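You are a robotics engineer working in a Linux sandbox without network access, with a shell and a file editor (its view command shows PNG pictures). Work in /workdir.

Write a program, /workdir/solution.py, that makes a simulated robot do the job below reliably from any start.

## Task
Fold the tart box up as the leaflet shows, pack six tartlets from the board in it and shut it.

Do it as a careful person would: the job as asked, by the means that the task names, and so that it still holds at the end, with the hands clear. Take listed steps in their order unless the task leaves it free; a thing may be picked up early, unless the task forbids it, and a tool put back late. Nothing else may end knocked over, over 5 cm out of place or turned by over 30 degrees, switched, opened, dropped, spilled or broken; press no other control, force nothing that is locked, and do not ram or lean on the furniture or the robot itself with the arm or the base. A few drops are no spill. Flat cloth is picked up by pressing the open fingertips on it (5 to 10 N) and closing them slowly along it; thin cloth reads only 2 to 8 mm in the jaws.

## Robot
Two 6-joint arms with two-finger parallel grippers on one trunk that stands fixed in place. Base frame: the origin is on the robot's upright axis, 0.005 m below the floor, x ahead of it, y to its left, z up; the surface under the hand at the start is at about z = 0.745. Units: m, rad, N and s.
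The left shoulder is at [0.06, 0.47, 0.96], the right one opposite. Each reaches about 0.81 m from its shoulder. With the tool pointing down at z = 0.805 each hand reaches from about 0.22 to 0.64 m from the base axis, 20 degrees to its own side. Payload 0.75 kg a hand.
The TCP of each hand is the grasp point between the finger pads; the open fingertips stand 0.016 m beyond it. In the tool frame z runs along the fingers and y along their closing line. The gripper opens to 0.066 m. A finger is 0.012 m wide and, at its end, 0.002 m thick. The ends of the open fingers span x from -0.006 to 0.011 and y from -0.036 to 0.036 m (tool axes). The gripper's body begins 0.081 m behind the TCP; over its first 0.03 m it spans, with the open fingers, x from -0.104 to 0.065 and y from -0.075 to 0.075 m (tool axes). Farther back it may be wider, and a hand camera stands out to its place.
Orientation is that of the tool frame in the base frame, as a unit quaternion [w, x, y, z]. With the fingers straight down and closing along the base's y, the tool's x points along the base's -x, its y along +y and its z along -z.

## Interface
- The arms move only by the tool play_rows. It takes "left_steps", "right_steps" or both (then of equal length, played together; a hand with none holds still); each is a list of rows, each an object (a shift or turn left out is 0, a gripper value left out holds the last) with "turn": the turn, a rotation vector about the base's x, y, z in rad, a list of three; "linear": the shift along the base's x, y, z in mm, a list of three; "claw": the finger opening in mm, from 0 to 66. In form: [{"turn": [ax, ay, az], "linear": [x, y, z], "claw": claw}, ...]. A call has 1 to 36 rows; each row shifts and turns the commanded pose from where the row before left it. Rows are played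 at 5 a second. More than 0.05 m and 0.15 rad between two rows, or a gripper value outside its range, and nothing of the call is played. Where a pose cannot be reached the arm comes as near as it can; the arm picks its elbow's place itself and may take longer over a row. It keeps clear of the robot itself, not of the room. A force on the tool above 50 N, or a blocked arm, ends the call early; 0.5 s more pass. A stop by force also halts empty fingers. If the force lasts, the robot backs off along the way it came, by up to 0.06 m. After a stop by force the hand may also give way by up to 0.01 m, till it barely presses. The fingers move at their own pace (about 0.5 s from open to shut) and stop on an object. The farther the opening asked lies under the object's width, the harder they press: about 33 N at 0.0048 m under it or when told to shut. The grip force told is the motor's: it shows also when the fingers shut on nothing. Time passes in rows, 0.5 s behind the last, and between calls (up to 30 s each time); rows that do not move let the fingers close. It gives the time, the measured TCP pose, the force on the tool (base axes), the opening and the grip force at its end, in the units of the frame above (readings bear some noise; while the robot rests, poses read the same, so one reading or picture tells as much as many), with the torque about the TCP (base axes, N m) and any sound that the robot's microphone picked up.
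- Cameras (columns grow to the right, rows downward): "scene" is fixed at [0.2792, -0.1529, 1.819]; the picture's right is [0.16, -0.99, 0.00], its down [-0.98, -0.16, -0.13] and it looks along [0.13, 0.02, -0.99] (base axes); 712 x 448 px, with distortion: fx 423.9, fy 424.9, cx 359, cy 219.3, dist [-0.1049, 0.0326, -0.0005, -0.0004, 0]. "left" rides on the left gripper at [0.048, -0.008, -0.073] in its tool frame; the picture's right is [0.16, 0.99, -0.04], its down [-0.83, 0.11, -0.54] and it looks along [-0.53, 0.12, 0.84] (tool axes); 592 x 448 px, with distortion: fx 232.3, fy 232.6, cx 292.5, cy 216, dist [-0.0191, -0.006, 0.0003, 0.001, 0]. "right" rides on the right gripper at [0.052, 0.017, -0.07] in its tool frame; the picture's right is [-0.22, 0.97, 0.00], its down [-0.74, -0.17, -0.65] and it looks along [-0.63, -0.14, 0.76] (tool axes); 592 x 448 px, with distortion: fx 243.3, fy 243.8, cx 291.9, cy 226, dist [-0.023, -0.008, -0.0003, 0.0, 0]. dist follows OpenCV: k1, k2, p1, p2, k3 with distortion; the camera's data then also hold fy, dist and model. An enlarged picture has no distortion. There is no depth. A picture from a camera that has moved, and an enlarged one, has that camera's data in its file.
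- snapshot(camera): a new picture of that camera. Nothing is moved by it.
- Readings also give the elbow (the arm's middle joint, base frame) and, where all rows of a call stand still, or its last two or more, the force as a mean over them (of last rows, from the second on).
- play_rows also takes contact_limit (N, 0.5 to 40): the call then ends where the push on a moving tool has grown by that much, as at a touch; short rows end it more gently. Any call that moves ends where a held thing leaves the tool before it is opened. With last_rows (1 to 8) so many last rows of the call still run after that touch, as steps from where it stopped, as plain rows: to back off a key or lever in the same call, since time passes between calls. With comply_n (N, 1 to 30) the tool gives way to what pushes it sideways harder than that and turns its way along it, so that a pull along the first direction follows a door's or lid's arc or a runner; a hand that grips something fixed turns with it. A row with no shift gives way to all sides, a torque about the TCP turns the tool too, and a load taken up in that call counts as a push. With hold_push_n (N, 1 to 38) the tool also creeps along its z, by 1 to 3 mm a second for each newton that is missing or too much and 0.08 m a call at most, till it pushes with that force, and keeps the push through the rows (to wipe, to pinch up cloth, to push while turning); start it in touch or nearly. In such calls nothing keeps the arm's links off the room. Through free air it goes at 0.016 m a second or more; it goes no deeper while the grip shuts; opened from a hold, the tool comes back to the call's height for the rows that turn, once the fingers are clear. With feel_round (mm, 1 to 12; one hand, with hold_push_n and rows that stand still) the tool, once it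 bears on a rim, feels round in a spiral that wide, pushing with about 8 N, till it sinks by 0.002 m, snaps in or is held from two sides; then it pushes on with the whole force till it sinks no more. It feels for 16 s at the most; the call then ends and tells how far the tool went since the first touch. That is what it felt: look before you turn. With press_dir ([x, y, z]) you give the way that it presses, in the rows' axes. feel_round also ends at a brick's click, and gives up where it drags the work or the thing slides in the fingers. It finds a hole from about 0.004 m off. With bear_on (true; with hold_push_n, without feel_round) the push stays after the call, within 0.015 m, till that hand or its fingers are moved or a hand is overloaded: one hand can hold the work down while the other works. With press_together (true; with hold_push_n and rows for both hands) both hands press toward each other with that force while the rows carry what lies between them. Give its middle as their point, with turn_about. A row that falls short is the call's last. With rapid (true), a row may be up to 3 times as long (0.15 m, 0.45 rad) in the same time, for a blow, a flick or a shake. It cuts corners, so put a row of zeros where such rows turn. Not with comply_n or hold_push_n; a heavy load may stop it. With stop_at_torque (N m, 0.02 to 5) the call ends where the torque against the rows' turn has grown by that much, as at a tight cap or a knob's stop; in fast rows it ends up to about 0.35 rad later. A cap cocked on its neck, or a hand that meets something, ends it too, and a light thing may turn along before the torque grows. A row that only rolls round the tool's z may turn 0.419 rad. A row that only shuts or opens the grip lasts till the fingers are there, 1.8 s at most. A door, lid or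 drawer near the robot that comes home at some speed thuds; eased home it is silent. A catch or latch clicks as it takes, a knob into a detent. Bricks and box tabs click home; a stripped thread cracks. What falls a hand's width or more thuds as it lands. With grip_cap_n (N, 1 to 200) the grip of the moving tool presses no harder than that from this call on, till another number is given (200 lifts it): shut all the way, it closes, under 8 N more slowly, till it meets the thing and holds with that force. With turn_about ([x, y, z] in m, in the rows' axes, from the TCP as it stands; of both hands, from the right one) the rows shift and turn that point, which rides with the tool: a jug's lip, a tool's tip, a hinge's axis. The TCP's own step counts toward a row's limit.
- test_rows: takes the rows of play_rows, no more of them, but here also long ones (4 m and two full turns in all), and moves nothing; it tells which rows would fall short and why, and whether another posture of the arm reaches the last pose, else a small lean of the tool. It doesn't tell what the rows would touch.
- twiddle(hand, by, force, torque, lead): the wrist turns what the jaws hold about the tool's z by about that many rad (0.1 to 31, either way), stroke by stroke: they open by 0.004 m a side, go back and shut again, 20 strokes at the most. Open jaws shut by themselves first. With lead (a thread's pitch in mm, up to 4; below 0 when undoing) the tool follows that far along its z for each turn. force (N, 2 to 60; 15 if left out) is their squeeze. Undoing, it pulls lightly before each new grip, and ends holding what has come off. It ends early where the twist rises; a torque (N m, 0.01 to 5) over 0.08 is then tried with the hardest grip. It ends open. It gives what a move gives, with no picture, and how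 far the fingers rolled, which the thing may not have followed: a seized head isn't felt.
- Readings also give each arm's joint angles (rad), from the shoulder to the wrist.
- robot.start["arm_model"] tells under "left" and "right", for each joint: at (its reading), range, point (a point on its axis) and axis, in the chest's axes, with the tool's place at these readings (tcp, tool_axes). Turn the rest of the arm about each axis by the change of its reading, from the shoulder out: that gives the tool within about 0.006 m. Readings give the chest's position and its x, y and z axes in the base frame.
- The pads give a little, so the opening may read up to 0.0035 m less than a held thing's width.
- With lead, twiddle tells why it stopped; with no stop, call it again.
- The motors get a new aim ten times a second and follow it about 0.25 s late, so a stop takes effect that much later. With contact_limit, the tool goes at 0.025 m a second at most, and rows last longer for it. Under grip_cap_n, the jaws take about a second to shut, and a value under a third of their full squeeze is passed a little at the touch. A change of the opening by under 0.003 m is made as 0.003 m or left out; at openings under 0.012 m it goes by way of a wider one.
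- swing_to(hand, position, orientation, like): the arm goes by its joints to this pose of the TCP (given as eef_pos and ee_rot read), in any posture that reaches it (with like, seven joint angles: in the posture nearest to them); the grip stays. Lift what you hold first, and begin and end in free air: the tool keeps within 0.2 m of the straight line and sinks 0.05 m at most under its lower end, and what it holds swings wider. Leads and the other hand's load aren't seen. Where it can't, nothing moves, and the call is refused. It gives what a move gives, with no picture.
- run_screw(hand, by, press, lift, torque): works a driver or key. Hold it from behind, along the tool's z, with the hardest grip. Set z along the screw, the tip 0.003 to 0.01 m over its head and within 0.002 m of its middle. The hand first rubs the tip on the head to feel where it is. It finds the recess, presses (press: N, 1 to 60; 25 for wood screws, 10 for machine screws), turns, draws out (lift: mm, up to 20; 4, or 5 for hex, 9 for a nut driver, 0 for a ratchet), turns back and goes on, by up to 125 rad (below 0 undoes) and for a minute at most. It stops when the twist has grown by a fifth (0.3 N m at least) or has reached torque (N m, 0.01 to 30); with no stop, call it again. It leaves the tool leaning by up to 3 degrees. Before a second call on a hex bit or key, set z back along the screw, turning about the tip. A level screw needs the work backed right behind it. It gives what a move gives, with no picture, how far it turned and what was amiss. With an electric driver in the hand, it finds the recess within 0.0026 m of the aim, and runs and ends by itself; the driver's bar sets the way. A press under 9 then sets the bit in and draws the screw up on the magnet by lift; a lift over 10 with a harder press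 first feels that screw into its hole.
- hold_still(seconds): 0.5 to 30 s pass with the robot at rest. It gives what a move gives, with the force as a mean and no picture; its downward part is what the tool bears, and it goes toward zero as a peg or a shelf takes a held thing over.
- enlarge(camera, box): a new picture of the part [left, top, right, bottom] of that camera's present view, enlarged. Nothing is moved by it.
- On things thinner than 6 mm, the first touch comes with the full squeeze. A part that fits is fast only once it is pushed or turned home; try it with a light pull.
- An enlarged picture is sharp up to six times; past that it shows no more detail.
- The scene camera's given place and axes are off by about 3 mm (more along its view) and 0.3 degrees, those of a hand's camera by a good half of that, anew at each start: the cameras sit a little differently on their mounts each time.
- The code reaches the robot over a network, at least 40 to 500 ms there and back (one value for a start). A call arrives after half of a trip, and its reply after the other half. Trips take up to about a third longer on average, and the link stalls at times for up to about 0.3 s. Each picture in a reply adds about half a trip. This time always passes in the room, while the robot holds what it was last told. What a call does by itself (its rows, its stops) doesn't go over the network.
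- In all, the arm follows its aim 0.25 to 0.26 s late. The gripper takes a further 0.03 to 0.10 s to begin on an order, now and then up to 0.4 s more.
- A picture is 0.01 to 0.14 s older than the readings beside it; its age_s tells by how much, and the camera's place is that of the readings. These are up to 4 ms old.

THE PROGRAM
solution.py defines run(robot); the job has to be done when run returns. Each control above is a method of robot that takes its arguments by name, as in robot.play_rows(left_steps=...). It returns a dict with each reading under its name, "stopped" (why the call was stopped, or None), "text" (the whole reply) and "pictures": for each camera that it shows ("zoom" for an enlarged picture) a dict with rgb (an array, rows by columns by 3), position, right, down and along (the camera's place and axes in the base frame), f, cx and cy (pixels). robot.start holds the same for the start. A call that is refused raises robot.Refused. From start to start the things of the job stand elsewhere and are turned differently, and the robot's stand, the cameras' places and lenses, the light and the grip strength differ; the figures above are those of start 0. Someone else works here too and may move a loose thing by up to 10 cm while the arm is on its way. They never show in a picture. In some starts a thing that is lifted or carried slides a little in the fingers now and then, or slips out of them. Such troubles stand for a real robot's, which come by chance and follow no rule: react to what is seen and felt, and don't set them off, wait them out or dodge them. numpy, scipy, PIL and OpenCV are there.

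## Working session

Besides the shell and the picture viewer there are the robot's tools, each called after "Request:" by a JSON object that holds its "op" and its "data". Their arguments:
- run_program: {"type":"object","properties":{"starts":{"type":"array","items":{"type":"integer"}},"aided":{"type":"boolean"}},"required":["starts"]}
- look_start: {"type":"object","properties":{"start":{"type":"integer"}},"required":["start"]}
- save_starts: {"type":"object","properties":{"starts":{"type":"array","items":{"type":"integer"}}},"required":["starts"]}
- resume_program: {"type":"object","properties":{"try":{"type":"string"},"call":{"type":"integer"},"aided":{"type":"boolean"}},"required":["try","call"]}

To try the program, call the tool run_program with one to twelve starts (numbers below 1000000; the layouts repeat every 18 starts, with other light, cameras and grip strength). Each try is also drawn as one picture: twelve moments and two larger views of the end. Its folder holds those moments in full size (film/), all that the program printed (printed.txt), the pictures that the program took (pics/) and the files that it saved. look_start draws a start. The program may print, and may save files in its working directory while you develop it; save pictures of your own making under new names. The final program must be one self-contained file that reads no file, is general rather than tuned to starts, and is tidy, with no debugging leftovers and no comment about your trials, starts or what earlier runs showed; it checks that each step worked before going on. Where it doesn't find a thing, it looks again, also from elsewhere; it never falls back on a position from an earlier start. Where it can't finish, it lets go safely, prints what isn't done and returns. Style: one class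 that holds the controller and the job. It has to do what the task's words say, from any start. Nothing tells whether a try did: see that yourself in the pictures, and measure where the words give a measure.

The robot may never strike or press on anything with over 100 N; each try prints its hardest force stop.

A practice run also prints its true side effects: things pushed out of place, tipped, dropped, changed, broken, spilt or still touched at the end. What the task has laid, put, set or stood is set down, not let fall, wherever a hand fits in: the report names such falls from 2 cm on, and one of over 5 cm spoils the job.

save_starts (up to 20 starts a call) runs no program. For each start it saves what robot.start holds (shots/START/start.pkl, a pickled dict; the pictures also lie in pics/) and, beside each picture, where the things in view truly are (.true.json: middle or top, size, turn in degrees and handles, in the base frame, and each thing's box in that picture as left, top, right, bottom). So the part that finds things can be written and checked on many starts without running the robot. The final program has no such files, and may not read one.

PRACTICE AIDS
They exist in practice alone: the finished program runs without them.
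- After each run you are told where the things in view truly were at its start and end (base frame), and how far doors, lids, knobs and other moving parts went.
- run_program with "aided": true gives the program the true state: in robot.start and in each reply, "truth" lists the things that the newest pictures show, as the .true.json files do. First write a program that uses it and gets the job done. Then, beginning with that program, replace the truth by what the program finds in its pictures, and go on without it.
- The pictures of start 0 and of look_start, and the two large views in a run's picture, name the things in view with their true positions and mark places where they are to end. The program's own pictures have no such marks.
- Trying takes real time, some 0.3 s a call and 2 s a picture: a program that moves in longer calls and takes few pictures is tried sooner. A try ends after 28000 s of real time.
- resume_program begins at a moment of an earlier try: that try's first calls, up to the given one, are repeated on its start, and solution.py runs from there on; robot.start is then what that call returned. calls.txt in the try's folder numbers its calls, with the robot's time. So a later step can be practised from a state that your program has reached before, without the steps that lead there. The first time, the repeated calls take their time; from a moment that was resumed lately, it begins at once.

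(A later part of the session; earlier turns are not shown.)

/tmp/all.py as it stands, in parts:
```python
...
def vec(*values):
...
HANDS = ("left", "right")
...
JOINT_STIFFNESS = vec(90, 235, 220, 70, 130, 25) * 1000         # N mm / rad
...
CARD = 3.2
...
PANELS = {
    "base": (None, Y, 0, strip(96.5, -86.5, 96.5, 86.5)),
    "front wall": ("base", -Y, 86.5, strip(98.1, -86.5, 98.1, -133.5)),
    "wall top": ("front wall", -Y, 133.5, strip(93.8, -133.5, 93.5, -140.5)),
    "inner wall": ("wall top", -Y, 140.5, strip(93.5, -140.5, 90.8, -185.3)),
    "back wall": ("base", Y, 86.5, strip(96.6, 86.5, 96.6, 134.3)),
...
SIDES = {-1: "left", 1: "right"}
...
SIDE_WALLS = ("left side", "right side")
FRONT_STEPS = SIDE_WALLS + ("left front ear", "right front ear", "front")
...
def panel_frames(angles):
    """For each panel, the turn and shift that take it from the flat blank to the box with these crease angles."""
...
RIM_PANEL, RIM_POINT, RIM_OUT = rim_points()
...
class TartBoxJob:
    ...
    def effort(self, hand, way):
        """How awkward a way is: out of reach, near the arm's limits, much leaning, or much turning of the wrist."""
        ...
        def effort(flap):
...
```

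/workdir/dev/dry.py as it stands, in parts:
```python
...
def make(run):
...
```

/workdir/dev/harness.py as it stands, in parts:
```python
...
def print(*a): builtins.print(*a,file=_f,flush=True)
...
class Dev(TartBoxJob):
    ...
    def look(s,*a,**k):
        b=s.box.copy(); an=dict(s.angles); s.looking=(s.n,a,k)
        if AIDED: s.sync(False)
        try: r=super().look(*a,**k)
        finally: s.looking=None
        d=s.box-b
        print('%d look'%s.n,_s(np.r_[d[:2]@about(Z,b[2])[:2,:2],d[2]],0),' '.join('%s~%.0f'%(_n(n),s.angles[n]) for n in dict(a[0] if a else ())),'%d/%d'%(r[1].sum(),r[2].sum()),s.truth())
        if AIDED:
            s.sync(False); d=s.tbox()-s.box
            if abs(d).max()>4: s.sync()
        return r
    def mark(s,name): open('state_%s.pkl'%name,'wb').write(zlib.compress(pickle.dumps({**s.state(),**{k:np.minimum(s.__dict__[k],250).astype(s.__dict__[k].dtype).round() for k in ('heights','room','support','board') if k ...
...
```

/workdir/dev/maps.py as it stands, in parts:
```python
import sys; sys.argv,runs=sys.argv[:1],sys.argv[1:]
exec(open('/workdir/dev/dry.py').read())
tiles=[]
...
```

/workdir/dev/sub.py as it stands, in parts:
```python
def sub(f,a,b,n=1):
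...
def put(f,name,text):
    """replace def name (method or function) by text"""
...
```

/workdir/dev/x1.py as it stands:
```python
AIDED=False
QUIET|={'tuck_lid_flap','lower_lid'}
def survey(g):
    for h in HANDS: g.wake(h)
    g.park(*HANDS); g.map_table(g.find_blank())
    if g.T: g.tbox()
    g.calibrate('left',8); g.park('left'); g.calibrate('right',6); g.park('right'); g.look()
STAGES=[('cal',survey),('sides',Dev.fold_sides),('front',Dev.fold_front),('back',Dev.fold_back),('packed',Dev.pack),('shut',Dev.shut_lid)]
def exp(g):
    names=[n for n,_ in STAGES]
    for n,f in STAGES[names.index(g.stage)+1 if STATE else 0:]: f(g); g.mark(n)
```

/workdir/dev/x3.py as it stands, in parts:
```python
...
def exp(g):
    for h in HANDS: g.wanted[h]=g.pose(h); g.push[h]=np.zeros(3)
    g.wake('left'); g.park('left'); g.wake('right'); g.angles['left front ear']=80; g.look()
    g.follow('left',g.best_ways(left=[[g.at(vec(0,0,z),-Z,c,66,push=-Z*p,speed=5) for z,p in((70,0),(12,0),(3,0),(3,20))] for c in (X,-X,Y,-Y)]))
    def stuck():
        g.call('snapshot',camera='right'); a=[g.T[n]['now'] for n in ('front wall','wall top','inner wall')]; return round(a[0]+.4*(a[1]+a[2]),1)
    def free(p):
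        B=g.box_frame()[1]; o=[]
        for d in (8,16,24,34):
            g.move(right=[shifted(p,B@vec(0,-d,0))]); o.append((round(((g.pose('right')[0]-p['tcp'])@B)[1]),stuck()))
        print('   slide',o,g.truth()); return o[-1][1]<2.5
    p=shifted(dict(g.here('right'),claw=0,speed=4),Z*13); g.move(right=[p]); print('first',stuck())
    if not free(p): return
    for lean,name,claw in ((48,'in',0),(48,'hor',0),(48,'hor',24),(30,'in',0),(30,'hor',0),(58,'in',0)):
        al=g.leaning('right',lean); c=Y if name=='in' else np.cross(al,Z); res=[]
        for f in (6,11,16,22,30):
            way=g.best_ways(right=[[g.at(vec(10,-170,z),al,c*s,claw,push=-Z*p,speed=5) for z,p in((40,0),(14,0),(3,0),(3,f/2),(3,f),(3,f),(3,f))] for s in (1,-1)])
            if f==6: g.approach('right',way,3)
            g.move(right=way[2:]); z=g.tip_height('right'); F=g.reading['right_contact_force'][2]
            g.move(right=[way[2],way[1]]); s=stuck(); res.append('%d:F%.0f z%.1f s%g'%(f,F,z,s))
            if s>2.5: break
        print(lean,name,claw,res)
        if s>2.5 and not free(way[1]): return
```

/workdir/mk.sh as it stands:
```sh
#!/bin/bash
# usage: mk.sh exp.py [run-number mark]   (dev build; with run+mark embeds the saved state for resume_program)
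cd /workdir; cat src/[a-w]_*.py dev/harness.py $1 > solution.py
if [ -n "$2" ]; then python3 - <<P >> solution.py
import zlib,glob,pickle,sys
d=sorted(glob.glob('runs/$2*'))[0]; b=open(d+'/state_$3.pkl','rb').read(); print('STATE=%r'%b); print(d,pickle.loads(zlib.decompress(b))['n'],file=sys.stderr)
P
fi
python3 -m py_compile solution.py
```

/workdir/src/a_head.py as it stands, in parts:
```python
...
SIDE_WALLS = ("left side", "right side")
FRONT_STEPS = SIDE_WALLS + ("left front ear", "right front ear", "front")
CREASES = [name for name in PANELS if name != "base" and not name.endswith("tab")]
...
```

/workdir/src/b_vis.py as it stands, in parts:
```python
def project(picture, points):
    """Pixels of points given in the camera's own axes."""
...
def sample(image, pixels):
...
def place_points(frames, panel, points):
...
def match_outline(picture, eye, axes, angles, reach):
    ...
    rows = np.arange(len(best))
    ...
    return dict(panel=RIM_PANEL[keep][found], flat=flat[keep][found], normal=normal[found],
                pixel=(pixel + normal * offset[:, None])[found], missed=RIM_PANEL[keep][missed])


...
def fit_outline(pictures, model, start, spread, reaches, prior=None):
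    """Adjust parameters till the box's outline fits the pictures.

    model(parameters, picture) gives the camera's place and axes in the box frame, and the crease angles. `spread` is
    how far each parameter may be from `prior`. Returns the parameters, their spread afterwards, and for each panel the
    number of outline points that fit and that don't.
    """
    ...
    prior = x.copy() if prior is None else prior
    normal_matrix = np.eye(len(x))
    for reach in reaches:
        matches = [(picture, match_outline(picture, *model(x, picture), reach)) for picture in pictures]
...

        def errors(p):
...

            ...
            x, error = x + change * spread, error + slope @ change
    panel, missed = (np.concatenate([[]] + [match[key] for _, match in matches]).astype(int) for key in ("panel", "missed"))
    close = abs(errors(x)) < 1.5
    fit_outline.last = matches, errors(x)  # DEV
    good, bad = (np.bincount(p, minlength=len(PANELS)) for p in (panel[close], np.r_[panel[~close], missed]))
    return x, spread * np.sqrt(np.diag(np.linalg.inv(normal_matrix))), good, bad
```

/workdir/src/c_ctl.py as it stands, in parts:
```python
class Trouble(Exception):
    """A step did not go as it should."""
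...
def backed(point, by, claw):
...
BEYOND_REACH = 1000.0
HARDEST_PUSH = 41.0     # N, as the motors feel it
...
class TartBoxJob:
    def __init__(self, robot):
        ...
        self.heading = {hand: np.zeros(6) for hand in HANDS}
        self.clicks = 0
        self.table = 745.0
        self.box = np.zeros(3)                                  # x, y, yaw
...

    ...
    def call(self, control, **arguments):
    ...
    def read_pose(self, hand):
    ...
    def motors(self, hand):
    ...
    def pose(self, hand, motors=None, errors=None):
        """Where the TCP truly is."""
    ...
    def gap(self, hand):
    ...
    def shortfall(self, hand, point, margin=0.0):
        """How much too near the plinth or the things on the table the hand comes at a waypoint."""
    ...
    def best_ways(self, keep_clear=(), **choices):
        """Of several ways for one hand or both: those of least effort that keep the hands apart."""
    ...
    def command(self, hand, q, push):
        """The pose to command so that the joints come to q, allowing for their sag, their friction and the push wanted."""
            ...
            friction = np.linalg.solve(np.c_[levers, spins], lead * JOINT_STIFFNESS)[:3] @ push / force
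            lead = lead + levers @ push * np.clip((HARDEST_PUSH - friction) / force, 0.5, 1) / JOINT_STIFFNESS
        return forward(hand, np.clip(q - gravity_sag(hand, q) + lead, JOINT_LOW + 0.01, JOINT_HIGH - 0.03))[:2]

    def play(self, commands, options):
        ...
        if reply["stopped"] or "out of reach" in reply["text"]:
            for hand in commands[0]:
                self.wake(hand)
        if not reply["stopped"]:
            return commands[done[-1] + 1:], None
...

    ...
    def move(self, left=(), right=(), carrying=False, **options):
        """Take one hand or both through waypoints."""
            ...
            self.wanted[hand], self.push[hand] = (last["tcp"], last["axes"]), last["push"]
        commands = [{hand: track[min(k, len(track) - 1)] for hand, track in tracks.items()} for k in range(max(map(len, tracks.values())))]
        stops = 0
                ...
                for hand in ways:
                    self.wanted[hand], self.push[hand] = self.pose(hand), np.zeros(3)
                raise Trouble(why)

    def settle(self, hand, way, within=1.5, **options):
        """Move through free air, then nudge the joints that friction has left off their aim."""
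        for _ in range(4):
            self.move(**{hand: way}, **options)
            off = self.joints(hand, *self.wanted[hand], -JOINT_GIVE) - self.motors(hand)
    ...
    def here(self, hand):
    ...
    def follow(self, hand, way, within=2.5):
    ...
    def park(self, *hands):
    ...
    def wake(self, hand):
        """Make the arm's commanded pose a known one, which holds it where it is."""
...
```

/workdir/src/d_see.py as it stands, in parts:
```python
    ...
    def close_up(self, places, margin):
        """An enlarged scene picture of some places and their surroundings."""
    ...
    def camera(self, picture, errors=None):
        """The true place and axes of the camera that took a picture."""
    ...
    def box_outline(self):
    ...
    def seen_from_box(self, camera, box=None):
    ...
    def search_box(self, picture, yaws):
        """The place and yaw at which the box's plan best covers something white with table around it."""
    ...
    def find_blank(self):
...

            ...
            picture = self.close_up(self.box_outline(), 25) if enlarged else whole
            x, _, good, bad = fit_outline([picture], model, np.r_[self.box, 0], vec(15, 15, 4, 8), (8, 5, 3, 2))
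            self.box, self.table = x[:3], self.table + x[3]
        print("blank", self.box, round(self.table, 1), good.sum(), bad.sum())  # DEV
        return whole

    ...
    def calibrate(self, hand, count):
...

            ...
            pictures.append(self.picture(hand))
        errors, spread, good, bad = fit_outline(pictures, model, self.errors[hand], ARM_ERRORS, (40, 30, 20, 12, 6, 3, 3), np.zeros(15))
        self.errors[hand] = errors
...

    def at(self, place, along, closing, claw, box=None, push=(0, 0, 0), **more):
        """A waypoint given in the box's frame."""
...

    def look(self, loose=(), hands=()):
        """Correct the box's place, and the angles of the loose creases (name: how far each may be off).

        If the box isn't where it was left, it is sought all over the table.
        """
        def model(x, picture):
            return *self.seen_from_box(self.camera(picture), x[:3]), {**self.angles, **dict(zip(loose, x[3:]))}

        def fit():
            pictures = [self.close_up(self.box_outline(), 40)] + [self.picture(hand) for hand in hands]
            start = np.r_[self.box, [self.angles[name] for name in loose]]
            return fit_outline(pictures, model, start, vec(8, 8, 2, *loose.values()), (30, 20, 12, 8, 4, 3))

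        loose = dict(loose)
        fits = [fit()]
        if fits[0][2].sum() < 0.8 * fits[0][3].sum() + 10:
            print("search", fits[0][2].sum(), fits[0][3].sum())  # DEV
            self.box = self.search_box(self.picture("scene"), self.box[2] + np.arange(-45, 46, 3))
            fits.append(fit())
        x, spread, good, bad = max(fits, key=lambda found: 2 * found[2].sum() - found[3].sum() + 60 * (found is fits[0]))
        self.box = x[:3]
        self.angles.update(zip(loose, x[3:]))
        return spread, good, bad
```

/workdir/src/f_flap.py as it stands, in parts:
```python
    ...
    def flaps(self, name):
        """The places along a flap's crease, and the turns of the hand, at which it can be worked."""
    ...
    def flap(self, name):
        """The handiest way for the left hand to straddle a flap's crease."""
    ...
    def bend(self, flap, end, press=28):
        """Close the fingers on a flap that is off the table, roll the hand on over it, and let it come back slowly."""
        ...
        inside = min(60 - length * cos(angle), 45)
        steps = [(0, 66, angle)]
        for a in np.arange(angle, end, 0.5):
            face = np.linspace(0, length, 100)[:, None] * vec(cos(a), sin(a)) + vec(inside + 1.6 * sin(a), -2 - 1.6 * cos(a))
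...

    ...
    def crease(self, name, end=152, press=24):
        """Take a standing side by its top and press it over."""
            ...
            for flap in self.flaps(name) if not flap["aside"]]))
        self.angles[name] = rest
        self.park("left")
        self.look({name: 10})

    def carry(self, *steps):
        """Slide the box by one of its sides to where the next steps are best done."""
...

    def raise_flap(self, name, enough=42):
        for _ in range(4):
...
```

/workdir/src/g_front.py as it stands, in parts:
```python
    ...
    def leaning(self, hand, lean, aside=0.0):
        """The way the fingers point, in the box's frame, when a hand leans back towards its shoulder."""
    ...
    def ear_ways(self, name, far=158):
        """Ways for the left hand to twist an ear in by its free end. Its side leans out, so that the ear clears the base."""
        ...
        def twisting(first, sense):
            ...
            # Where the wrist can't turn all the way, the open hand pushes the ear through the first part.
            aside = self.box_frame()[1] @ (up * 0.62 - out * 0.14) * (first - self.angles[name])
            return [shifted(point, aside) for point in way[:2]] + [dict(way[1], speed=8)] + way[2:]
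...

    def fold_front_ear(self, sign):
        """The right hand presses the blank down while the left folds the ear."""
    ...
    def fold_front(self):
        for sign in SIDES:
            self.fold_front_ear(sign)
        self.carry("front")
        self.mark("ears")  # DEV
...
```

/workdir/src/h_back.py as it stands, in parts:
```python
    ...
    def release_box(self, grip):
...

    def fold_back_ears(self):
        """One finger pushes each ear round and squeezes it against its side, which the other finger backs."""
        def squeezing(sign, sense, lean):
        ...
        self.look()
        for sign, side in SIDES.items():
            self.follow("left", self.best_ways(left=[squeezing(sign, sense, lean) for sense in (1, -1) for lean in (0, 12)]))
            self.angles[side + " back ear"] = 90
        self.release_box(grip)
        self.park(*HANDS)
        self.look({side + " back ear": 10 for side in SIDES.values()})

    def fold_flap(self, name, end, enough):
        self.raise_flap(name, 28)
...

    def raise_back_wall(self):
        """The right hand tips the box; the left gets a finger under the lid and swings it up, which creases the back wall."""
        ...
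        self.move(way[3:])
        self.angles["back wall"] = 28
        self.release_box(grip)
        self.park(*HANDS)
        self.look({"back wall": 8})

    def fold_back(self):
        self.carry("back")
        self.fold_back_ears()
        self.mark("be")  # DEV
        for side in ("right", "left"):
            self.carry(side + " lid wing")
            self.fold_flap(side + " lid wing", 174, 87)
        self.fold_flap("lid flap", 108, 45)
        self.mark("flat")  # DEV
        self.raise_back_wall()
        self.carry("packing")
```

View /tmp/m.png

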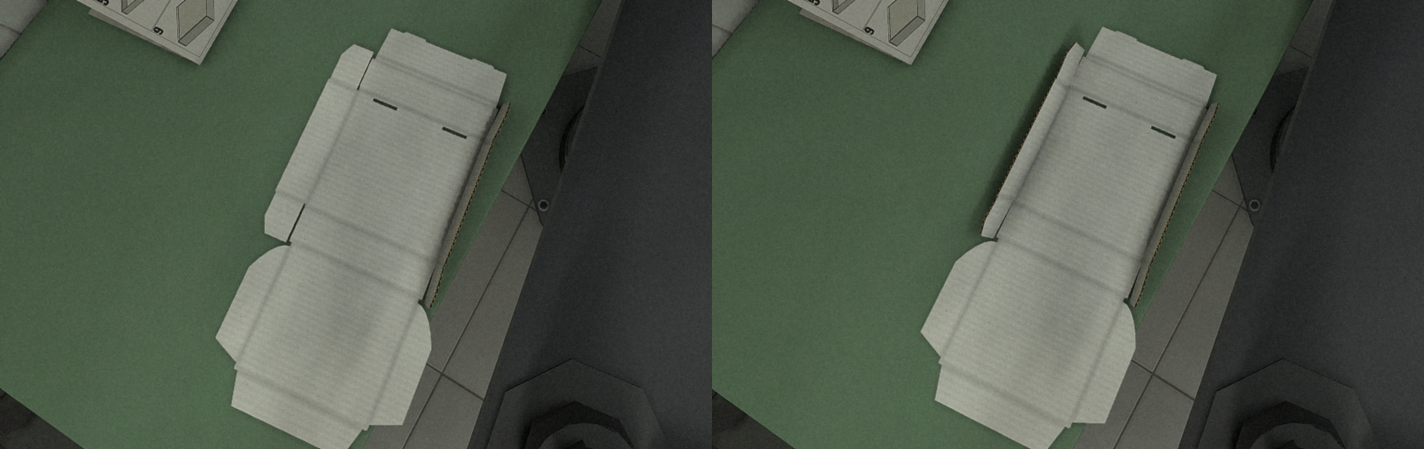

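```bash
cd /workdir && cat src/i_pack.py; sed -n 165,175p src/c_ctl.py; cat dev/dry.py
```

```text
    # ---- Packing

    def find_tartlets(self, picture, floor, places, margin, least_fit=0.63):
        """The middles of the round yellow fillings near some places, for tartlets that stand at this height over the table."""
        low, high = places[:, :2].min(0) - margin, places[:, :2].max(0) + margin
        grid = np.dstack(np.mgrid[low[0]:high[0], low[1]:high[1]])
        view = self.top_view(picture, floor + TARTLET_HEIGHT - 2, grid)
        slope = np.array(np.gradient(cv2.GaussianBlur(np.log(np.maximum(view @ vec(1, 1, -1), 0) + 20), (0, 0), 0.6)))
        offsets = np.mgrid[-25:26, -25:26]
        ring = np.exp(-(np.hypot(*offsets) - FILLING_RADIUS) ** 2 / 0.8)
        inwards = -offsets * ring / ring.sum() / FILLING_RADIUS
        fit = sum(cv2.filter2D(part / (np.hypot(*slope) + 0.02), -1, kernel) for part, kernel in zip(slope, inwards))
        found = (fit > least_fit) & (fit == cv2.dilate(fit, np.ones((41, 41)))) & (cv2.blur(yellowness(view), (25, 25)) > 0.18)
        return grid[found][np.argsort(-fit[found])][:len(SEATS)]

    def see_tartlets(self):
        """Where the tartlets stand: x, y and the height of their foot over the table."""
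        self.look({"back wall": 4, "lid": 4})
        self.map_table(self.picture("scene"))
        area = np.r_[GRID[self.board > 0], [self.box[:2]]]
        for margin in (100, 250):
            picture = self.close_up(np.c_[area, np.full(len(area), self.table)], margin)
            places = self.find_tartlets(picture, BOARD, area, margin)
            if len(places) == len(SEATS):
                break
        floor, eye = np.where(self.in_box(places), CARD, BOARD * on_grid(self.board, places)), self.camera(picture)[0]
        return np.c_[places + (places - eye[:2]) * ((BOARD - floor) / (eye[2] - self.table))[:, None], floor]

    def in_box(self, places):
        return (abs((places[:, :2] - self.box[:2]) @ self.box_frame()[1][:2, :2]) < (96, 86)).all(1)

    def on_tartlet(self, place, yaw, lean, claw):
        """The fingers on both sides of a tartlet, the hand leaning about the line they close on."""
        axes = about(Z, yaw) @ about(Y, lean) @ tool_axes(-Z, Y)
        return waypoint(place + Z * (self.table + 19) + axes[:, 2] * 8.5, axes, claw, speed=12)

    def plan_transfer(self, tartlets, movable, goal, yaws):
        """The hand, the tartlet and the way of least effort to bring one of the movable tartlets to the goal."""
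        def cost(hand, place, yaw, lean, claw, others):
            point = self.on_tartlet(place, yaw, lean, claw)
            effort = self.effort(hand, [shifted(point, Z * (CARRY_HEIGHT - place[2])), point])
            if effort > 100 or self.joints(hand, point["tcp"], point["axes"], JOINT_GIVE) is None:
                return np.inf
            tops = np.c_[tartlets[others] + Z * (self.table + TARTLET_HEIGHT), np.full(others.sum(), TARTLET_RADIUS)]
            return effort + np.interp(finger_room(point, np.r_[tops, rim]), (-20, -2, 3, 10), (600, 60, 15, 0))

        rim, inside, plans = np.c_[self.box_outline(), np.ones(len(RIM_POINT))], self.in_box(tartlets), []
        endings = sorted((cost(hand, goal, yaw, lean, 57, ~(movable & inside)), hand, yaw, lean)
                         for hand in HANDS for yaw in yaws for lean in range(-36, 37, 9))
        for end_cost, hand, yaw, lean in endings:
            if end_cost < min([200] + [plan[0] for plan in plans]):
                for k in np.flatnonzero(movable):
                    opening, others = 58 if inside[k] else 66, np.arange(len(tartlets)) != k
                    plans += [(end_cost + cost(hand, tartlets[k], yaw + twist, lean, opening, others) + abs(twist) / 20,
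                               hand, k, yaw, twist, lean, opening) for twist in range(-165, 166, 15)]
        for total, hand, k, yaw, twist, lean, opening in sorted(plans)[:200]:
            stations = np.r_[[(*tartlets[k], yaw + twist)],
                             np.linspace((*tartlets[k, :2], CARRY_HEIGHT, yaw + twist), (*goal[:2], CARRY_HEIGHT, yaw), 6), [(*goal, yaw)]]
            way = [self.on_tartlet(station[:3], station[3], lean, TARTLET_GRIP) for station in stations]
            if total < 250 + 250 * inside[k] and self.effort(hand, way) < 100:
                print("transfer", hand, round(total), tartlets[k], round(yaw), twist, lean)  # DEV
                return hand, tartlets[k], way, opening
        return None

    def tartlet_offset(self, hand, place):
        """How far from a place the hand's camera sees a tartlet, or None. A poor view only tells that it is there."""
        picture = self.picture(hand)
        for least_fit, trust in ((0.63, 1), (0.45, 0)):
            for offset in self.find_tartlets(picture, place[2], place[None], 42, least_fit) - place[:2]:
                if np.linalg.norm(offset) < 16:
                    return trust * np.r_[offset, 0]
        print("offset none")  # DEV
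        return None

    def holds_tartlet(self, hand):
        tcp, axes = self.pose(hand)
        middle, ring = tcp + axes @ vec(3, 0, 7.5), np.c_[cos(np.arange(0, 360, 20)), sin(np.arange(0, 360, 20))]
        view = self.top_view(self.picture(hand), middle[2] - self.table, middle[:2] + np.multiply.outer((4, 8, 12), ring))
        print("holds", np.percentile(yellowness(view) * 100, (10, 50)).round(), round(self.gap(hand), 1), self.reading[hand + "_grip_force"])  # DEV
        return np.mean(yellowness(view) > 0.25) > 0.6

    def bring(self, hand, way):
        """Move with a tartlet. So light a grip is at times felt as lost, so the camera decides whether it is."""
        for _ in range(6):
            try:
                self.settle(hand, way, 2.5, carrying=True)
                return True
            except Trouble:
                if not self.holds_tartlet(hand):
                    return False
                way = way[np.argmin([np.linalg.norm(point["tcp"] - self.pose(hand)[0]) for point in way]):]
        self.settle(hand, way, 2.5)
        return True

    def transfer(self, hand, tartlet, way, opening, aside=np.zeros(3)):
        """Carry a tartlet along a way, low and lightly held, and tell whether it got there.

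        It comes down `aside` of its goal, clear of its neighbours, and is then eased over.
        """
        self.approach(hand, [dict(way[1], claw=opening)] * 2)
        offset = self.tartlet_offset(hand, tartlet)
        if offset is None:
            return False
        grasp, down = shifted(way[0], offset), way[-1]
        self.settle(hand, [shifted(grasp, Z * 20, claw=opening)], 2.5)
        self.settle(hand, [dict(grasp, claw=opening)], 2.5)
        self.move(**{hand: [grasp] * 8}, grip_cap_n=2)
        held = (self.bring(hand, [shifted(grasp, Z * 12, speed=5), shifted(way[1], offset), *way[2:-2], shifted(way[-2], aside)])
                and self.holds_tartlet(hand) and self.bring(hand, [shifted(down, aside + Z * 28)])
                and self.bring(hand, [shifted(down, aside + Z * 5), shifted(down, Z * 4, speed=4)]))
        if held:
            self.move(**{hand: [dict(down, speed=2)]})
        released = dict(self.here(hand), claw=57)
        self.move(**{hand: [released] * 5})
        self.move(**{hand: [shifted(released, Z * 14, speed=4), self.aloft(hand, released)]})
        return held

    def pass_on(self, tartlets, movable):
        """Set a tartlet down on the part of the board that the other hand reaches."""
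        spots = GRID[depth_in(self.board) > 34]
        spots = spots[(np.linalg.norm(spots[:, None] - tartlets[:, :2], axis=2) > 66).all(1)]
        for spot in spots[np.linalg.norm(spots - SHOULDER["left"][:2], axis=1).argsort()][:200:20]:
            plan = self.plan_transfer(tartlets, movable, np.r_[spot, BOARD], range(0, 360, 30))
            if plan:
                self.transfer(*plan)
                self.park(plan[0])
                return
        raise Trouble("no tartlet is in reach")

    def pack(self):
        """Fill the seats. Only a tartlet that was set down counts; one that slipped into the box is taken up again."""
        for _ in range(30):
            tartlets = self.see_tartlets()
            origin, axes = self.box_frame()
            seats = origin * (1, 1, 0) + SEATS @ axes.T
            seated = np.linalg.norm(tartlets[:, None] - seats, axis=2) < 16
            self.filled &= seated.any(0)
            if self.filled.all() or len(tartlets) != 6: print("tarts", ((tartlets - origin) @ axes)[self.in_box(tartlets), :2].round().astype(int).tolist(), len(tartlets))  # DEV
            if self.filled.all():
                return
            seat, loose = self.filled.argmin(), ~seated[:, self.filled].any(1)
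            astray = loose & self.in_box(tartlets)
            plan = self.plan_transfer(tartlets, astray if astray.any() else loose, seats[seat], self.box[2] + vec(0, 180))
            if plan:
                self.filled[seat] = self.transfer(*plan, axes @ X * 6 * np.sign(SEATS[seat, 0]))
                self.park(plan[0])
            else:
                self.pass_on(tartlets, loose)
        raise Trouble("the tartlets are not all in the box")
    def effort(self, hand, way):
        """How awkward a way is: out of reach, near the arm's limits, much leaning, or much turning of the wrist."""
        shortfall = max(self.shortfall(hand, point) for point in way)
        if shortfall == BEYOND_REACH:
            return 20 * BEYOND_REACH
        swings = abs(np.diff([self.motors(hand)] + [self.joints(hand, point["tcp"], point["axes"]) for point in way], axis=0))
        if (swings[1:] > 1.5).any():
            return 10 * BEYOND_REACH
        tight = not all(self.can_reach(hand, point) for point in way)
        lean = sum(np.hypot(*point["axes"][:2, 2]) for point in (way[0], way[-1]))
        return 100 * bool(shortfall) + 20 * (shortfall + tight + lean) + 3 * swings[0].max()
# dry run of solution.py on parked pictures of runs: python3 dev/dry.py 067_start3 ...   (reach / room only)
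import os,pickle,sys,time; os.chdir('/tmp'); G={}; exec(compile(open('/workdir/solution.py').read(),'/workdir/solution.py','exec'),G); globals().update({k:v for k,v in G.items() if k!='print'})
G['print']=lambda *a:print(*a) if a[0] in('goal','plan') else None
class Dry(Dev):
    def pose(s,h,*a,**k): return s.wanted[h] if hasattr(s,'wanted') and not a else super().pose(h,*a,**k)
    def motors(s,h):
        q=s.joints(h,*s.wanted[h]) if hasattr(s,'wanted') else None
        return super().motors(h) if q is None else q
    def gap(s,h): return s.claw[h] or 50
    def play(s,c,o):
        for h in c[-1]: s.claw[h]=c[-1][h][2]
        s.rows+=len(c)+5; s.clicks+=1; return [],None
    def move(s,left=(),right=(),**k):
        fr=sys._getframe(1)
        while fr.f_code.co_name in('settle','travel','follow','approach','park'): fr=fr.f_back
        tag='%s:%d'%(fr.f_code.co_name,fr.f_lineno)
        W=[list(w) or [s.here(h)] for h,w in zip(HANDS,(left,right))]
        r=room_between(*map(hand_balls,W)); bad=['%s%d/%d'%(h[0],i,len(w)) for h,w in zip(HANDS,(left,right)) for i,p in enumerate(w) if not s.can_reach(h,p,0)]
        if (r<5 or bad) and tag!=getattr(s,'ltag',0): s.ltag=tag; print('  ',tag,'room %.0f'%r,*bad[:6])
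        TartBoxJob.move(s,left,right,**k)
    def call(s,*a,**k): return s.reading
    find_tartlets=lambda s,*a:[]
    close_up=sync=mark=look=wake=lambda s,*a,**k:None
def make(run):
    class R: start=pickle.load(open('/workdir/shots/%d/start.pkl'%(int(run.split('start')[1])%18),'rb'))
    R.start['left_grip_force']=10
    L=pickle.load(open('/workdir/runs/%s/log.pkl'%run,'rb')); g=Dry(R); g.rows=0; st=[e for e in L if e['look']][0]['state']
    for k in('box','table','errors'): setattr(g,k,st[k])
    p=dict(L[0]['pic']); p['rgb']=cv2.imdecode(L[0]['png'],1); p['smooth']=cv2.GaussianBlur(p['rgb'].astype(np.float32),(0,0),.7)
    g.park(*HANDS); g.map_table(p); return g
if __name__=='__main__':
  for run in sys.argv[1:]:
    print(run); g=make(run); t=time.time()
    try:
        for n,f in STAGES[1:]: n=='packed' or f(g)
        print('dry ok, cpu %.0f s, sim %.0f s'%(time.time()-t,g.rows/5))
    except Trouble as e: print('TROUBLE',e,['%s:%d'%(f.name,f.lineno) for f in traceback.extract_tb(e.__traceback__)])
```

```bash
cd /workdir && grep -c "vigour\|def insist" src/*.py | tr '\n' ' ' && cat dev/sub.py && cp -r src src_104 && python3 - <<'E'
exec(open('dev/sub.py').read())
# --- both hands are resynchronised after a stop
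sub('c_ctl','''            for hand in commands[0]:
                self.wake(hand)
''','''            for hand in HANDS:      # a stop resets the commanded pose of the idle hand too
                self.wake(hand, None if hand in commands[0] else self.commanded[hand])
''')
E
grep -n "idle hand" src/c_ctl.py
```

```text
src/a_head.py:0 src/b_vis.py:0 src/c_ctl.py:0 src/d_see.py:0 src/e_plan.py:0 src/f_flap.py:0 src/g_front.py:0 src/h_back.py:0 src/i_pack.py:0 src/j_shut.py:0 def sub(f,a,b,n=1):
    f='/workdir/'+f; s=open(f).read(); assert s.count(a)>=1,(f,a); assert n==0 or s.count(a)==1,('many',f,a); open(f,'w').write(s.replace(a,b))
def put(f,name,text):
    """replace def name (method or function) by text"""
    import re
    f='/workdir/'+f; s=open(f).read(); m=re.search(r'^( *)def %s\('%name,s,re.M); assert m,(f,name)
    e=re.search(r'\n+(?= {0,%d}\S)'%len(m[1]),s[m.start():]); j=m.start()+e.start() if e else len(s.rstrip('\n'))
    open(f,'w').write(s[:m.start()]+text.strip('\n')+s[j:] if text.strip() else s[:m.start()].rstrip('\n')+s[j:])Traceback (most recent call last):
  File "<stdin>", line 3, in <module>
  File "<string>", line 2, in sub
FileNotFoundError: [Errno 2] No such file or directory: '/workdir/c_ctl'
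```

```bash
cd /workdir && python3 - <<'E'
exec(open('dev/sub.py').read())
C='src/c_ctl.py'
sub(C,'''            for hand in commands[0]:
                self.wake(hand)
''','''            self.wake(*commands[0])
''')
put(C,'wake','''
    def let_go(self):
        """Open each hand, draw it back the way it points, and park it."""
        for hand in HANDS:
            for _ in range(3):
                self.wanted[hand] = self.pose(hand)
                way = [backed(self.here(hand), by, min(self.gap(hand) + wider, 66))
                       for by, wider in ((0, 6), (0, 12), (0, 24), (0, 24), (20, 24), (45, 24))]
                try:
                    self.move(**{hand: [point for point in way if self.shortfall(hand, point) < BEYOND_REACH]})
                    self.park(hand)
                    break
                except Trouble as trouble:
                    print(f"The {hand} hand is held up: {trouble}")

    def wake(self, *loose):
        """Give both arms known commanded poses, which a stop resets. The loose hands stay where they are; others keep their aim."""
        def swing(hand):
            tcp, axes = self.commanded[hand]
            x, y, z, w = Rotation.from_matrix(axes).as_quat()
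            try:
                return not self.call("swing_to", hand=hand, position=list(tcp / 1000), orientation=[w, x, y, z],
                                     like=list(self.reading[hand + "_joint angles"]))["stopped"]
            except self.robot.Refused:
                print("REFUSED", hand)  # DEV
                self.commanded[hand] = self.read_pose(hand)
                return True

        for hand in loose:
            self.heading[hand], self.claw[hand] = np.zeros(6), None
            self.commanded[hand] = self.command(hand, self.motors(hand), np.zeros(3))
        for _ in range(3):
            if all(map(swing, HANDS)):
                return
''')
sub(C,'''        self.clicks = 0
''','''        self.vigour = dict.fromkeys(HANDS, 1.0)                 # the share of a wanted push that is given
        self.clicks = 0
''')
sub(C,'''lead = lead + levers @ push * np.clip((HARDEST_PUSH - friction) / force, 0.5, 1) / JOINT_STIFFNESS''',
 '''lead = lead + levers @ push * np.clip((HARDEST_PUSH - friction) / force, 0.5, 1) * self.vigour[hand] / JOINT_STIFFNESS''')
sub(C,'''for k in range(max(map(len, tracks.values())))]''','''for k in range(max(map(len, tracks.values()), default=0))]''')
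sub(C,'''                    self.wanted[hand], self.push[hand] = self.pose(hand), np.zeros(3)
                raise Trouble(why)
''','''                    self.wanted[hand], self.push[hand] = self.pose(hand), np.zeros(3)
                    self.vigour[hand] *= 0.85 if "force" in why else 1
                raise Trouble(why)
        for hand in ways:
            felt = np.linalg.norm(self.reading[hand + "_contact_force"])
            self.vigour[hand] = max(self.vigour[hand] * min((HARDEST_PUSH - 5) / (felt + 0.1), 1), 0.7)
''')

D='src/d_see.py'
put(D,'look','''
    def look(self, loose=(), hands=()):
        """Correct the box's place, and the angles of the loose creases (name: how far each may be off).

        If the box isn't where it was left, it is sought all over the table. Returns the close-up that was used.
        """
        def model(x, picture):
            return *self.seen_from_box(self.camera(picture), x[:3]), {**self.angles, **dict(zip(loose, x[3:]))}

        def fit():
            pictures = [self.close_up(self.box_outline(), 40)] + [self.picture(hand) for hand in hands]
            start = np.r_[self.box, [self.angles[name] for name in loose]]
            x, good, bad = fit_outline(pictures, model, start, vec(8, 8, 2, *loose.values()), (30, 20, 12, 8, 4, 3))
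            return 2 * good - bad + 60 * (not fits), good, bad, x, pictures[0]

        loose, fits = dict(loose), []
        for yaws in (None, np.arange(-45, 46, 3), np.arange(-180, 180, 3)):
            if fits:
                print("search", good, bad)  # DEV
                self.box = self.search_box(self.picture("scene"), fits[0][3][2] + yaws)
            fits.append(fit())
            _, good, bad, x, picture = max(fits, key=lambda found: found[0])
            if good > 0.8 * bad + 10:
                break
        self.counts = good, bad  # DEV
        if good < 0.3 * bad + 20:
            self.box = fits[0][3][:3]
            raise Trouble("the box is not to be seen")
        self.box = x[:3]
        self.angles.update(zip(loose, x[3:]))
        return picture

    def edge_angle(self, picture, name):
        """A flap's angle, from where its cut edge shows as a brown line. If it shows nowhere, the angle known so far."""
        parent, out = PANELS[name][:2]
        edge = (RIM_PANEL == list(PANELS).index(name)) & (RIM_OUT @ (PANELS[parent][1] if name.endswith("ear") else out) > 0.5)
        eye, axes = self.seen_from_box(self.camera(picture))
        width = int(4 * picture["f"] / eye[2]) * 2 + 1
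        brown = cv2.GaussianBlur(np.log((picture["smooth"][..., 0] + 8) / (picture["smooth"][..., 2] + 8)), (0, 0), width / 10)
        lines = cv2.GaussianBlur(cv2.morphologyEx(brown, cv2.MORPH_TOPHAT, np.ones((width, width))), (0, 0), width / 8)
        angles = np.arange(-10.0, 126)
        points = np.array([place_points(panel_frames({**self.angles, name: angle}), RIM_PANEL[edge], RIM_POINT[edge]) for angle in angles])
        fit = sample(lines, project(picture, (points - eye) @ axes)).mean(1)
        print("edge", name, angles[fit.argmax()], round(fit.max(), 2))  # DEV
        return angles[fit.argmax()] if fit.max() > 0.05 else self.angles[name]

    def inspect(self, *flaps):
        """With the hands out of the way, see where the box is and how far these flaps stay folded."""
        self.park(*HANDS)
        picture = self.look(dict.fromkeys(flaps, 10))
        for name in flaps:
            if name.endswith(("side", "ear", "wing")):
                self.angles[name] = self.edge_angle(picture, name)

    def insist(self, step, enough, *flaps):
        """Do a step again and again till its flaps are seen to stay folded far enough."""
        self.vigour = dict.fromkeys(HANDS, 1.0)
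        for _ in range(4):
            try:
                step(*(name for name in flaps if self.angles[name] < enough))
            except Trouble as trouble:
                print(f"Folding the {flaps[0]}: {trouble}")
                self.let_go()
            self.inspect(*flaps)
            if all(self.angles[name] >= enough for name in flaps):
                return
        if any(self.angles[name] < enough - 6 for name in flaps):
            raise Trouble(f"the {flaps[0]} won't stay folded")
''')
sub(D,'x, _, good, bad = fit_outline','x, good, bad = fit_outline')
sub(D,'errors, spread, good, bad = fit_outline','errors, good, bad = fit_outline')
sub(D,'good.sum(), bad.sum()','good, bad',0)
B='src/b_vis.py'
sub(B,'''Returns the parameters, their spread afterwards, and for each panel the
    number of outline points that fit and that don't.''','''Returns the parameters, and how many outline points fit and don't.''')
sub(B,'''    normal_matrix = np.eye(len(x))
''','')
s=open(B).read(); i=s.index('    panel, missed = (np.conc')
open(B,'w').write(s[:i]+'''    close = abs(errors(x)) < 1.5
    return x, close.sum(), (~close).sum() + sum(match["missed"] for _, match in matches)
''')
sub(B,'missed=RIM_PANEL[keep][missed])','missed=missed.sum())')

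F='src/f_flap.py'
sub(F,'''        self.angles[name] = rest
        self.park("left")
        self.look({name: 10})
''','''        self.angles[name] = rest
''')
sub(F,'''        steps = [(0, 66, angle)]
''','''        end = end if inside > length + 3 else min(end, 140)     # or the flap's edge would meet the holding finger
        steps = [(0, 66, angle)]
''')
sub(F,'def raise_flap(self, name, enough=42)','def raise_flap(self, name, enough)')

G='src/g_front.py'
put(G,'fold_sides','''
    def fold_side(self, name):
        self.carry(name, *FRONT_STEPS)
        self.raise_flap(name, 47)
        self.carry(name, *FRONT_STEPS)
        self.crease(name)

    def fold_sides(self):
        for name in sorted(SIDE_WALLS, key=lambda name: self.flap(name)["effort"]):
            self.insist(self.fold_side, 70, name)
''')
sub(G,'up * 0.62','up * 0.8')
put(G,'fold_front_ear','''
    def fold_front_ear(self, name):
        """The right hand presses the blank down while the left folds the ear."""
        def pressing(x, along, sense):
            return [self.at(vec(0, -170, height) - PANELS[PANELS[name][0]][1] * x, along, np.cross(along, Z) * sense, 0, push=-Z * press, speed=5)
                    for height, press in ((70, 0), (12, 0), (CARD, 0), (CARD, 5), (CARD, 11))]

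        self.carry(name, "front")
        way, hold = self.best_ways(left=self.ear_ways(name), right=[
            pressing(x, self.leaning("right", lean, aside), sense)
            for x in (0, 40, 75) for lean in (28, 36, 42, 48) for aside in (-15, 0, 15) for sense in (1, -1)])
        self.follow("right", hold, within=4)
        self.follow("left", way)
        self.angles[name] = 82
        self.move(right=hold[:0:-1])
''')
sub(G,'''        for sign in SIDES:
            self.fold_front_ear(sign)
''','''        for side in SIDES.values():
            self.insist(self.fold_front_ear, 74, side + " front ear")
        self.vigour = dict.fromkeys(HANDS, 1.0)
''')
sub(G,'''        self.park(*HANDS)
        self.look({"front wall": 10})
''','''        self.inspect("front wall")
''')

H='src/h_back.py'
sub(H,'def fold_back_ears(self):','def fold_back_ears(self, *names):')
sub(H,'''        for sign, side in SIDES.items():
            self.follow("left", self.best_ways(left=[squeezing(sign, sense, lean) for sense in (1, -1) for lean in (0, 12)]))
            self.angles[side + " back ear"] = 90
        self.release_box(grip)
        self.park(*HANDS)
        self.look({side + " back ear": 10 for side in SIDES.values()})
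''','''        for name in names:
            sign = PANELS[PANELS[name][0]][1][0]
            self.follow("left", self.best_ways(left=[squeezing(sign, sense, lean) for sense in (1, -1) for lean in (0, 12)]))
            self.angles[name] = 90
        self.release_box(grip)
''')
put(H,'fold_flap','''
    def fold_lid_wing(self, name):
        self.carry(name)
        self.raise_flap(name, 28)
        self.bend(self.flap(name), 174)

    def fold_lid_flap(self, name):
        self.raise_flap(name, 28)
        self.bend(self.flap(name), 108)
''')
sub(H,'def raise_back_wall(self):','def raise_back_wall(self, name):')
sub(H,'''        self.angles["back wall"] = 28
        self.release_box(grip)
        self.park(*HANDS)
        self.look({"back wall": 8})
''','''        self.angles[name] = 28
        self.release_box(grip)
''')
put(H,'fold_back','''
    def fold_back(self):
        self.carry("back")
        self.insist(self.fold_back_ears, 86, "left back ear", "right back ear")
        self.mark("be")  # DEV
        for side in ("right", "left"):
            self.insist(self.fold_lid_wing, 88, side + " lid wing")
        self.insist(self.fold_lid_flap, 45, "lid flap")
        self.mark("flat")  # DEV
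        self.insist(self.raise_back_wall, 15, "back wall")
        self.carry("packing")
''')
sub('dev/harness.py',"'%d/%d'%(r[1].sum(),r[2].sum())","'%d/%d'%s.counts")
sub('dev/x1.py',"for h in HANDS: g.wake(h)","g.wake(*HANDS)")
sub('dev/dry.py',"    find_tartlets=lambda s,*a:[]\n","    find_tartlets=lambda s,*a:[]\n    edge_angle=lambda s,p,n:s.angles[n]\n")
E
cat dev/off.py | head -8; grep -n "self.look(" src/*.py | cut -c1-110; ./mk.sh dev/x1.py && python3 dev/dry.py 067_start{5,8,11} 095_start{0,3,4,6,9,12,16,17} 068_start{1,13} 091_start{2,10} 097_start14 102_start{25,33} | grep -v "^goal" | tr '\n' ' ' | sed 's/ s \([01]\)/ s\n\1/g'
```

```text
import pickle,glob,time,json,sys
for _f in sorted(glob.glob('/workdir/src/[a-w]_*.py')): globals().setdefault('_src',[]).append(open(_f).read())
open('/tmp/all.py','w').write(''.join(_src)); exec(compile(''.join(_src),'/tmp/all.py','exec'))
np.set_printoptions(suppress=True,linewidth=200,precision=2)
class Fake:
    def __init__(s,i):
        s.start=pickle.load(open(f'/workdir/shots/{i}/start.pkl','rb')); T=json.load(open(f'/workdir/shots/{i}/pics/000_scene.true.json')); s.T=T if isinstance(T,list) else T['things']
        b=[t for t in s.T if t['name']=='tart box'][0]; s.box=vec(b['centre'][0]*1000,b['centre'][1]*1000,b['yaw']); s.table=b['foot_top_z'][0]*1000
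src/d_see.py:190:        picture = self.look(dict.fromkeys(flaps, 10))
src/f_flap.py:140:        self.look()
src/f_flap.py:146:            self.look({name: 15}, ["left"])
src/g_front.py:120:        self.look()
src/g_front.py:160:        self.look()
src/h_back.py:31:        self.look()
src/h_back.py:56:        self.look()
src/i_pack.py:19:        self.look({"back wall": 4, "lid": 4})
src/j_shut.py:20:        self.look()
src/j_shut.py:26:        self.look(LID_ANGLES)
src/j_shut.py:48:        self.look({**LID_ANGLES, "lid flap": 25})
src/j_shut.py:69:                self.look({"back wall": 3, "lid": 5, "lid flap": 30})
src/j_shut.py:72:            self.look(dict.fromkeys(LID_ANGLES, 12))
067_start5 plan 65 -2 plan 64 3    take_over_front_wall:1188 room 3 dry ok, cpu 17 s, sim 727 s
067_start8 plan 65 2 plan 64 7 dry ok, cpu 17 s, sim 733 s
067_start11 plan 267 17    fold_front_ear:1123 room 481 r5/6    fold_front_ear:1126 room 65 r0/4 r1/4 r2/4 r3/4 plan 216 110    fold_back_ears:1276 room 70 l7/8 dry ok, cpu 20 s, sim 820 s
095_start0 plan 65 -4 plan 64 1    take_over_front_wall:1188 room 4    take_over_front_wall:1190 room 4 dry ok, cpu 16 s, sim 736 s
095_start3 plan 65 -4    roll_front_wall:1168 room -1    roll_front_wall:1169 room -1 dry ok, cpu 17 s, sim 744 s
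095_start4 plan 62 1 plan 65 5 dry ok, cpu 16 s, sim 721 s
095_start6 plan 62 2 plan 64 3 dry ok, cpu 18 s, sim 734 s
095_start9 plan 60 4    fold_front_ear:1124 room 102 l3/7 plan 66 8 dry ok, cpu 19 s, sim 797 s
095_start12 plan 65 1 plan 64 5 dry ok, cpu 17 s, sim 727 s
095_start16 plan 59 10 plan 65 6 dry ok, cpu 17 s, sim 730 s
095_start17 plan 65 2 plan 64 6 dry ok, cpu 17 s, sim 739 s
068_start1 plan 65 9 dry ok, cpu 16 s, sim 734 s
068_start13 plan 62 8 plan 65 2 plan 64 6 dry ok, cpu 16 s, sim 728 s
091_start2 plan 65 1 plan 64 5 dry ok, cpu 18 s, sim 735 s
091_start10 plan 65 6 dry ok, cpu 17 s, sim 724 s
097_start14 plan 63 -3 plan 60 8 dry ok, cpu 17 s, sim 730 s
102_start25 plan 65 0 plan 64 5    take_over_front_wall:1188 room 5 dry ok, cpu 17 s, sim 734 s
102_start33 plan 65 -1 plan 64 4    take_over_front_wall:1188 room 4 dry ok, cpu 17 s, sim 728 s 
```

```bash
cd /workdir && cat > /tmp/t.py <<'E'
import sys; sys.argv=sys.argv[:1]
exec(open('/workdir/dev/dry.py').read().replace("__name__=='__main__'","False"))
for run in ('067_start11','102_start29'):
  g=make(run); g.fold_sides()
  for name in ('left front ear','right front ear'):
    g.carry(name,'front'); print(name,g.box)
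    R=[]
    for y in (-170,-150,-115):
     for x in (0,40,75):
      for lean in (20,28,36,42,48,54):
        for aside in (-15,0,15):
          for sense in (1,-1):
            al=g.leaning('right',lean,aside)
            w=[g.at(vec(0,y,h)-PANELS[PANELS[name][0]][1]*x,al,np.cross(al,Z)*sense,0,push=-Z*p) for h,p in ((70,0),(12,0),(CARD,11))]
            R.append((round(g.effort('right',w)),y,x,lean,aside,sense,round(w[0]['axes'][2,0],1)))
    print(sorted(R)[:6]); g.angles[name]=82
E
python3 /tmp/t.py
```

```text
goal right side [368. 304.   5.] [16.]
goal left side [388. 300.  10.] [8.]
goal left front ear [376.  304.    7.5] [16.]
left front ear [376.  304.    7.5]
[(47, -170, 0, 28, -15, 1, np.float64(0.5)), (48, -170, 0, 28, 0, 1, np.float64(0.5)), (48, -150, 0, 36, -15, -1, np.float64(-0.6)), (48, -150, 0, 36, 0, -1, np.float64(-0.6)), (51, -150, 0, 36, -15, 1, np.float64(0.6)), (53, -150, 0, 36, 0, 1, np.float64(0.6))]
goal right front ear [372. 304.   5.] [16.]
right front ear [372. 304.   5.]
[(23, -170, 40, 28, -15, -1, np.float64(-0.5)), (23, -170, 75, 28, -15, -1, np.float64(-0.5)), (23, -170, 75, 28, 0, -1, np.float64(-0.5)), (23, -170, 75, 28, 15, -1, np.float64(-0.5)), (23, -150, 75, 28, 0, -1, np.float64(-0.5)), (27, -170, 40, 28, -15, 1, np.float64(0.5))]
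goal right side [364. 296.   5.] [16.]
goal left side [380. 296.  10.] [12.]
   hold_down:973 room 616 l2/4 l3/4
goal left front ear [376.  296.    7.5] [16.]
left front ear [376.  296.    7.5]
[(44, -170, 0, 28, -15, -1, np.float64(-0.5)), (44, -170, 0, 28, 0, -1, np.float64(-0.5)), (44, -170, 0, 28, 15, -1, np.float64(-0.5)), (47, -170, 0, 28, -15, 1, np.float64(0.5)), (47, -170, 0, 28, 15, 1, np.float64(0.5)), (48, -170, 0, 28, 0, 1, np.float64(0.5))]
goal right front ear [368. 296.   5.] [16.]
right front ear [368. 296.   5.]
[(18, -170, 75, 20, -15, -1, np.float64(-0.3)), (18, -170, 75, 20, 0, -1, np.float64(-0.3)), (18, -170, 75, 20, 15, -1, np.float64(-0.3)), (23, -170, 40, 28, -15, -1, np.float64(-0.5)), (23, -170, 75, 20, 15, 1, np.float64(0.3)), (23, -170, 75, 28, -15, -1, np.float64(-0.5))]
```

```bash
cd /workdir && python3 - <<'E'
exec(open('dev/sub.py').read())
sub('src/g_front.py','for x in (0, 40, 75) for lean in (28, 36, 42, 48) for aside in (-15, 0, 15)','for x in (0, 20, 40, 75) for lean in range(28, 53, 4) for aside in (-15, 0, 15)')
E
./mk.sh dev/x1.py && python3 dev/dry.py 067_start11 102_start29 | grep -v "^goal" | tr '\n' ' '
```

```text
067_start11 plan 267 17    fold_front_ear:1123 room 481 r5/6    fold_front_ear:1126 room 65 r0/4 r1/4 r2/4 r3/4 plan 216 110    fold_back_ears:1276 room 70 l7/8 dry ok, cpu 20 s, sim 820 s 102_start29    hold_down:973 room 616 l2/4 l3/4 plan 215 11    fold_front_ear:1123 room 489 r0/3 r1/3 r2/3    fold_front_ear:1126 room 59 r0/4 r1/4 r2/4 plan 216 110    fold_back_ears:1276 room 70 l7/8 dry ok, cpu 21 s, sim 813 s 
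```

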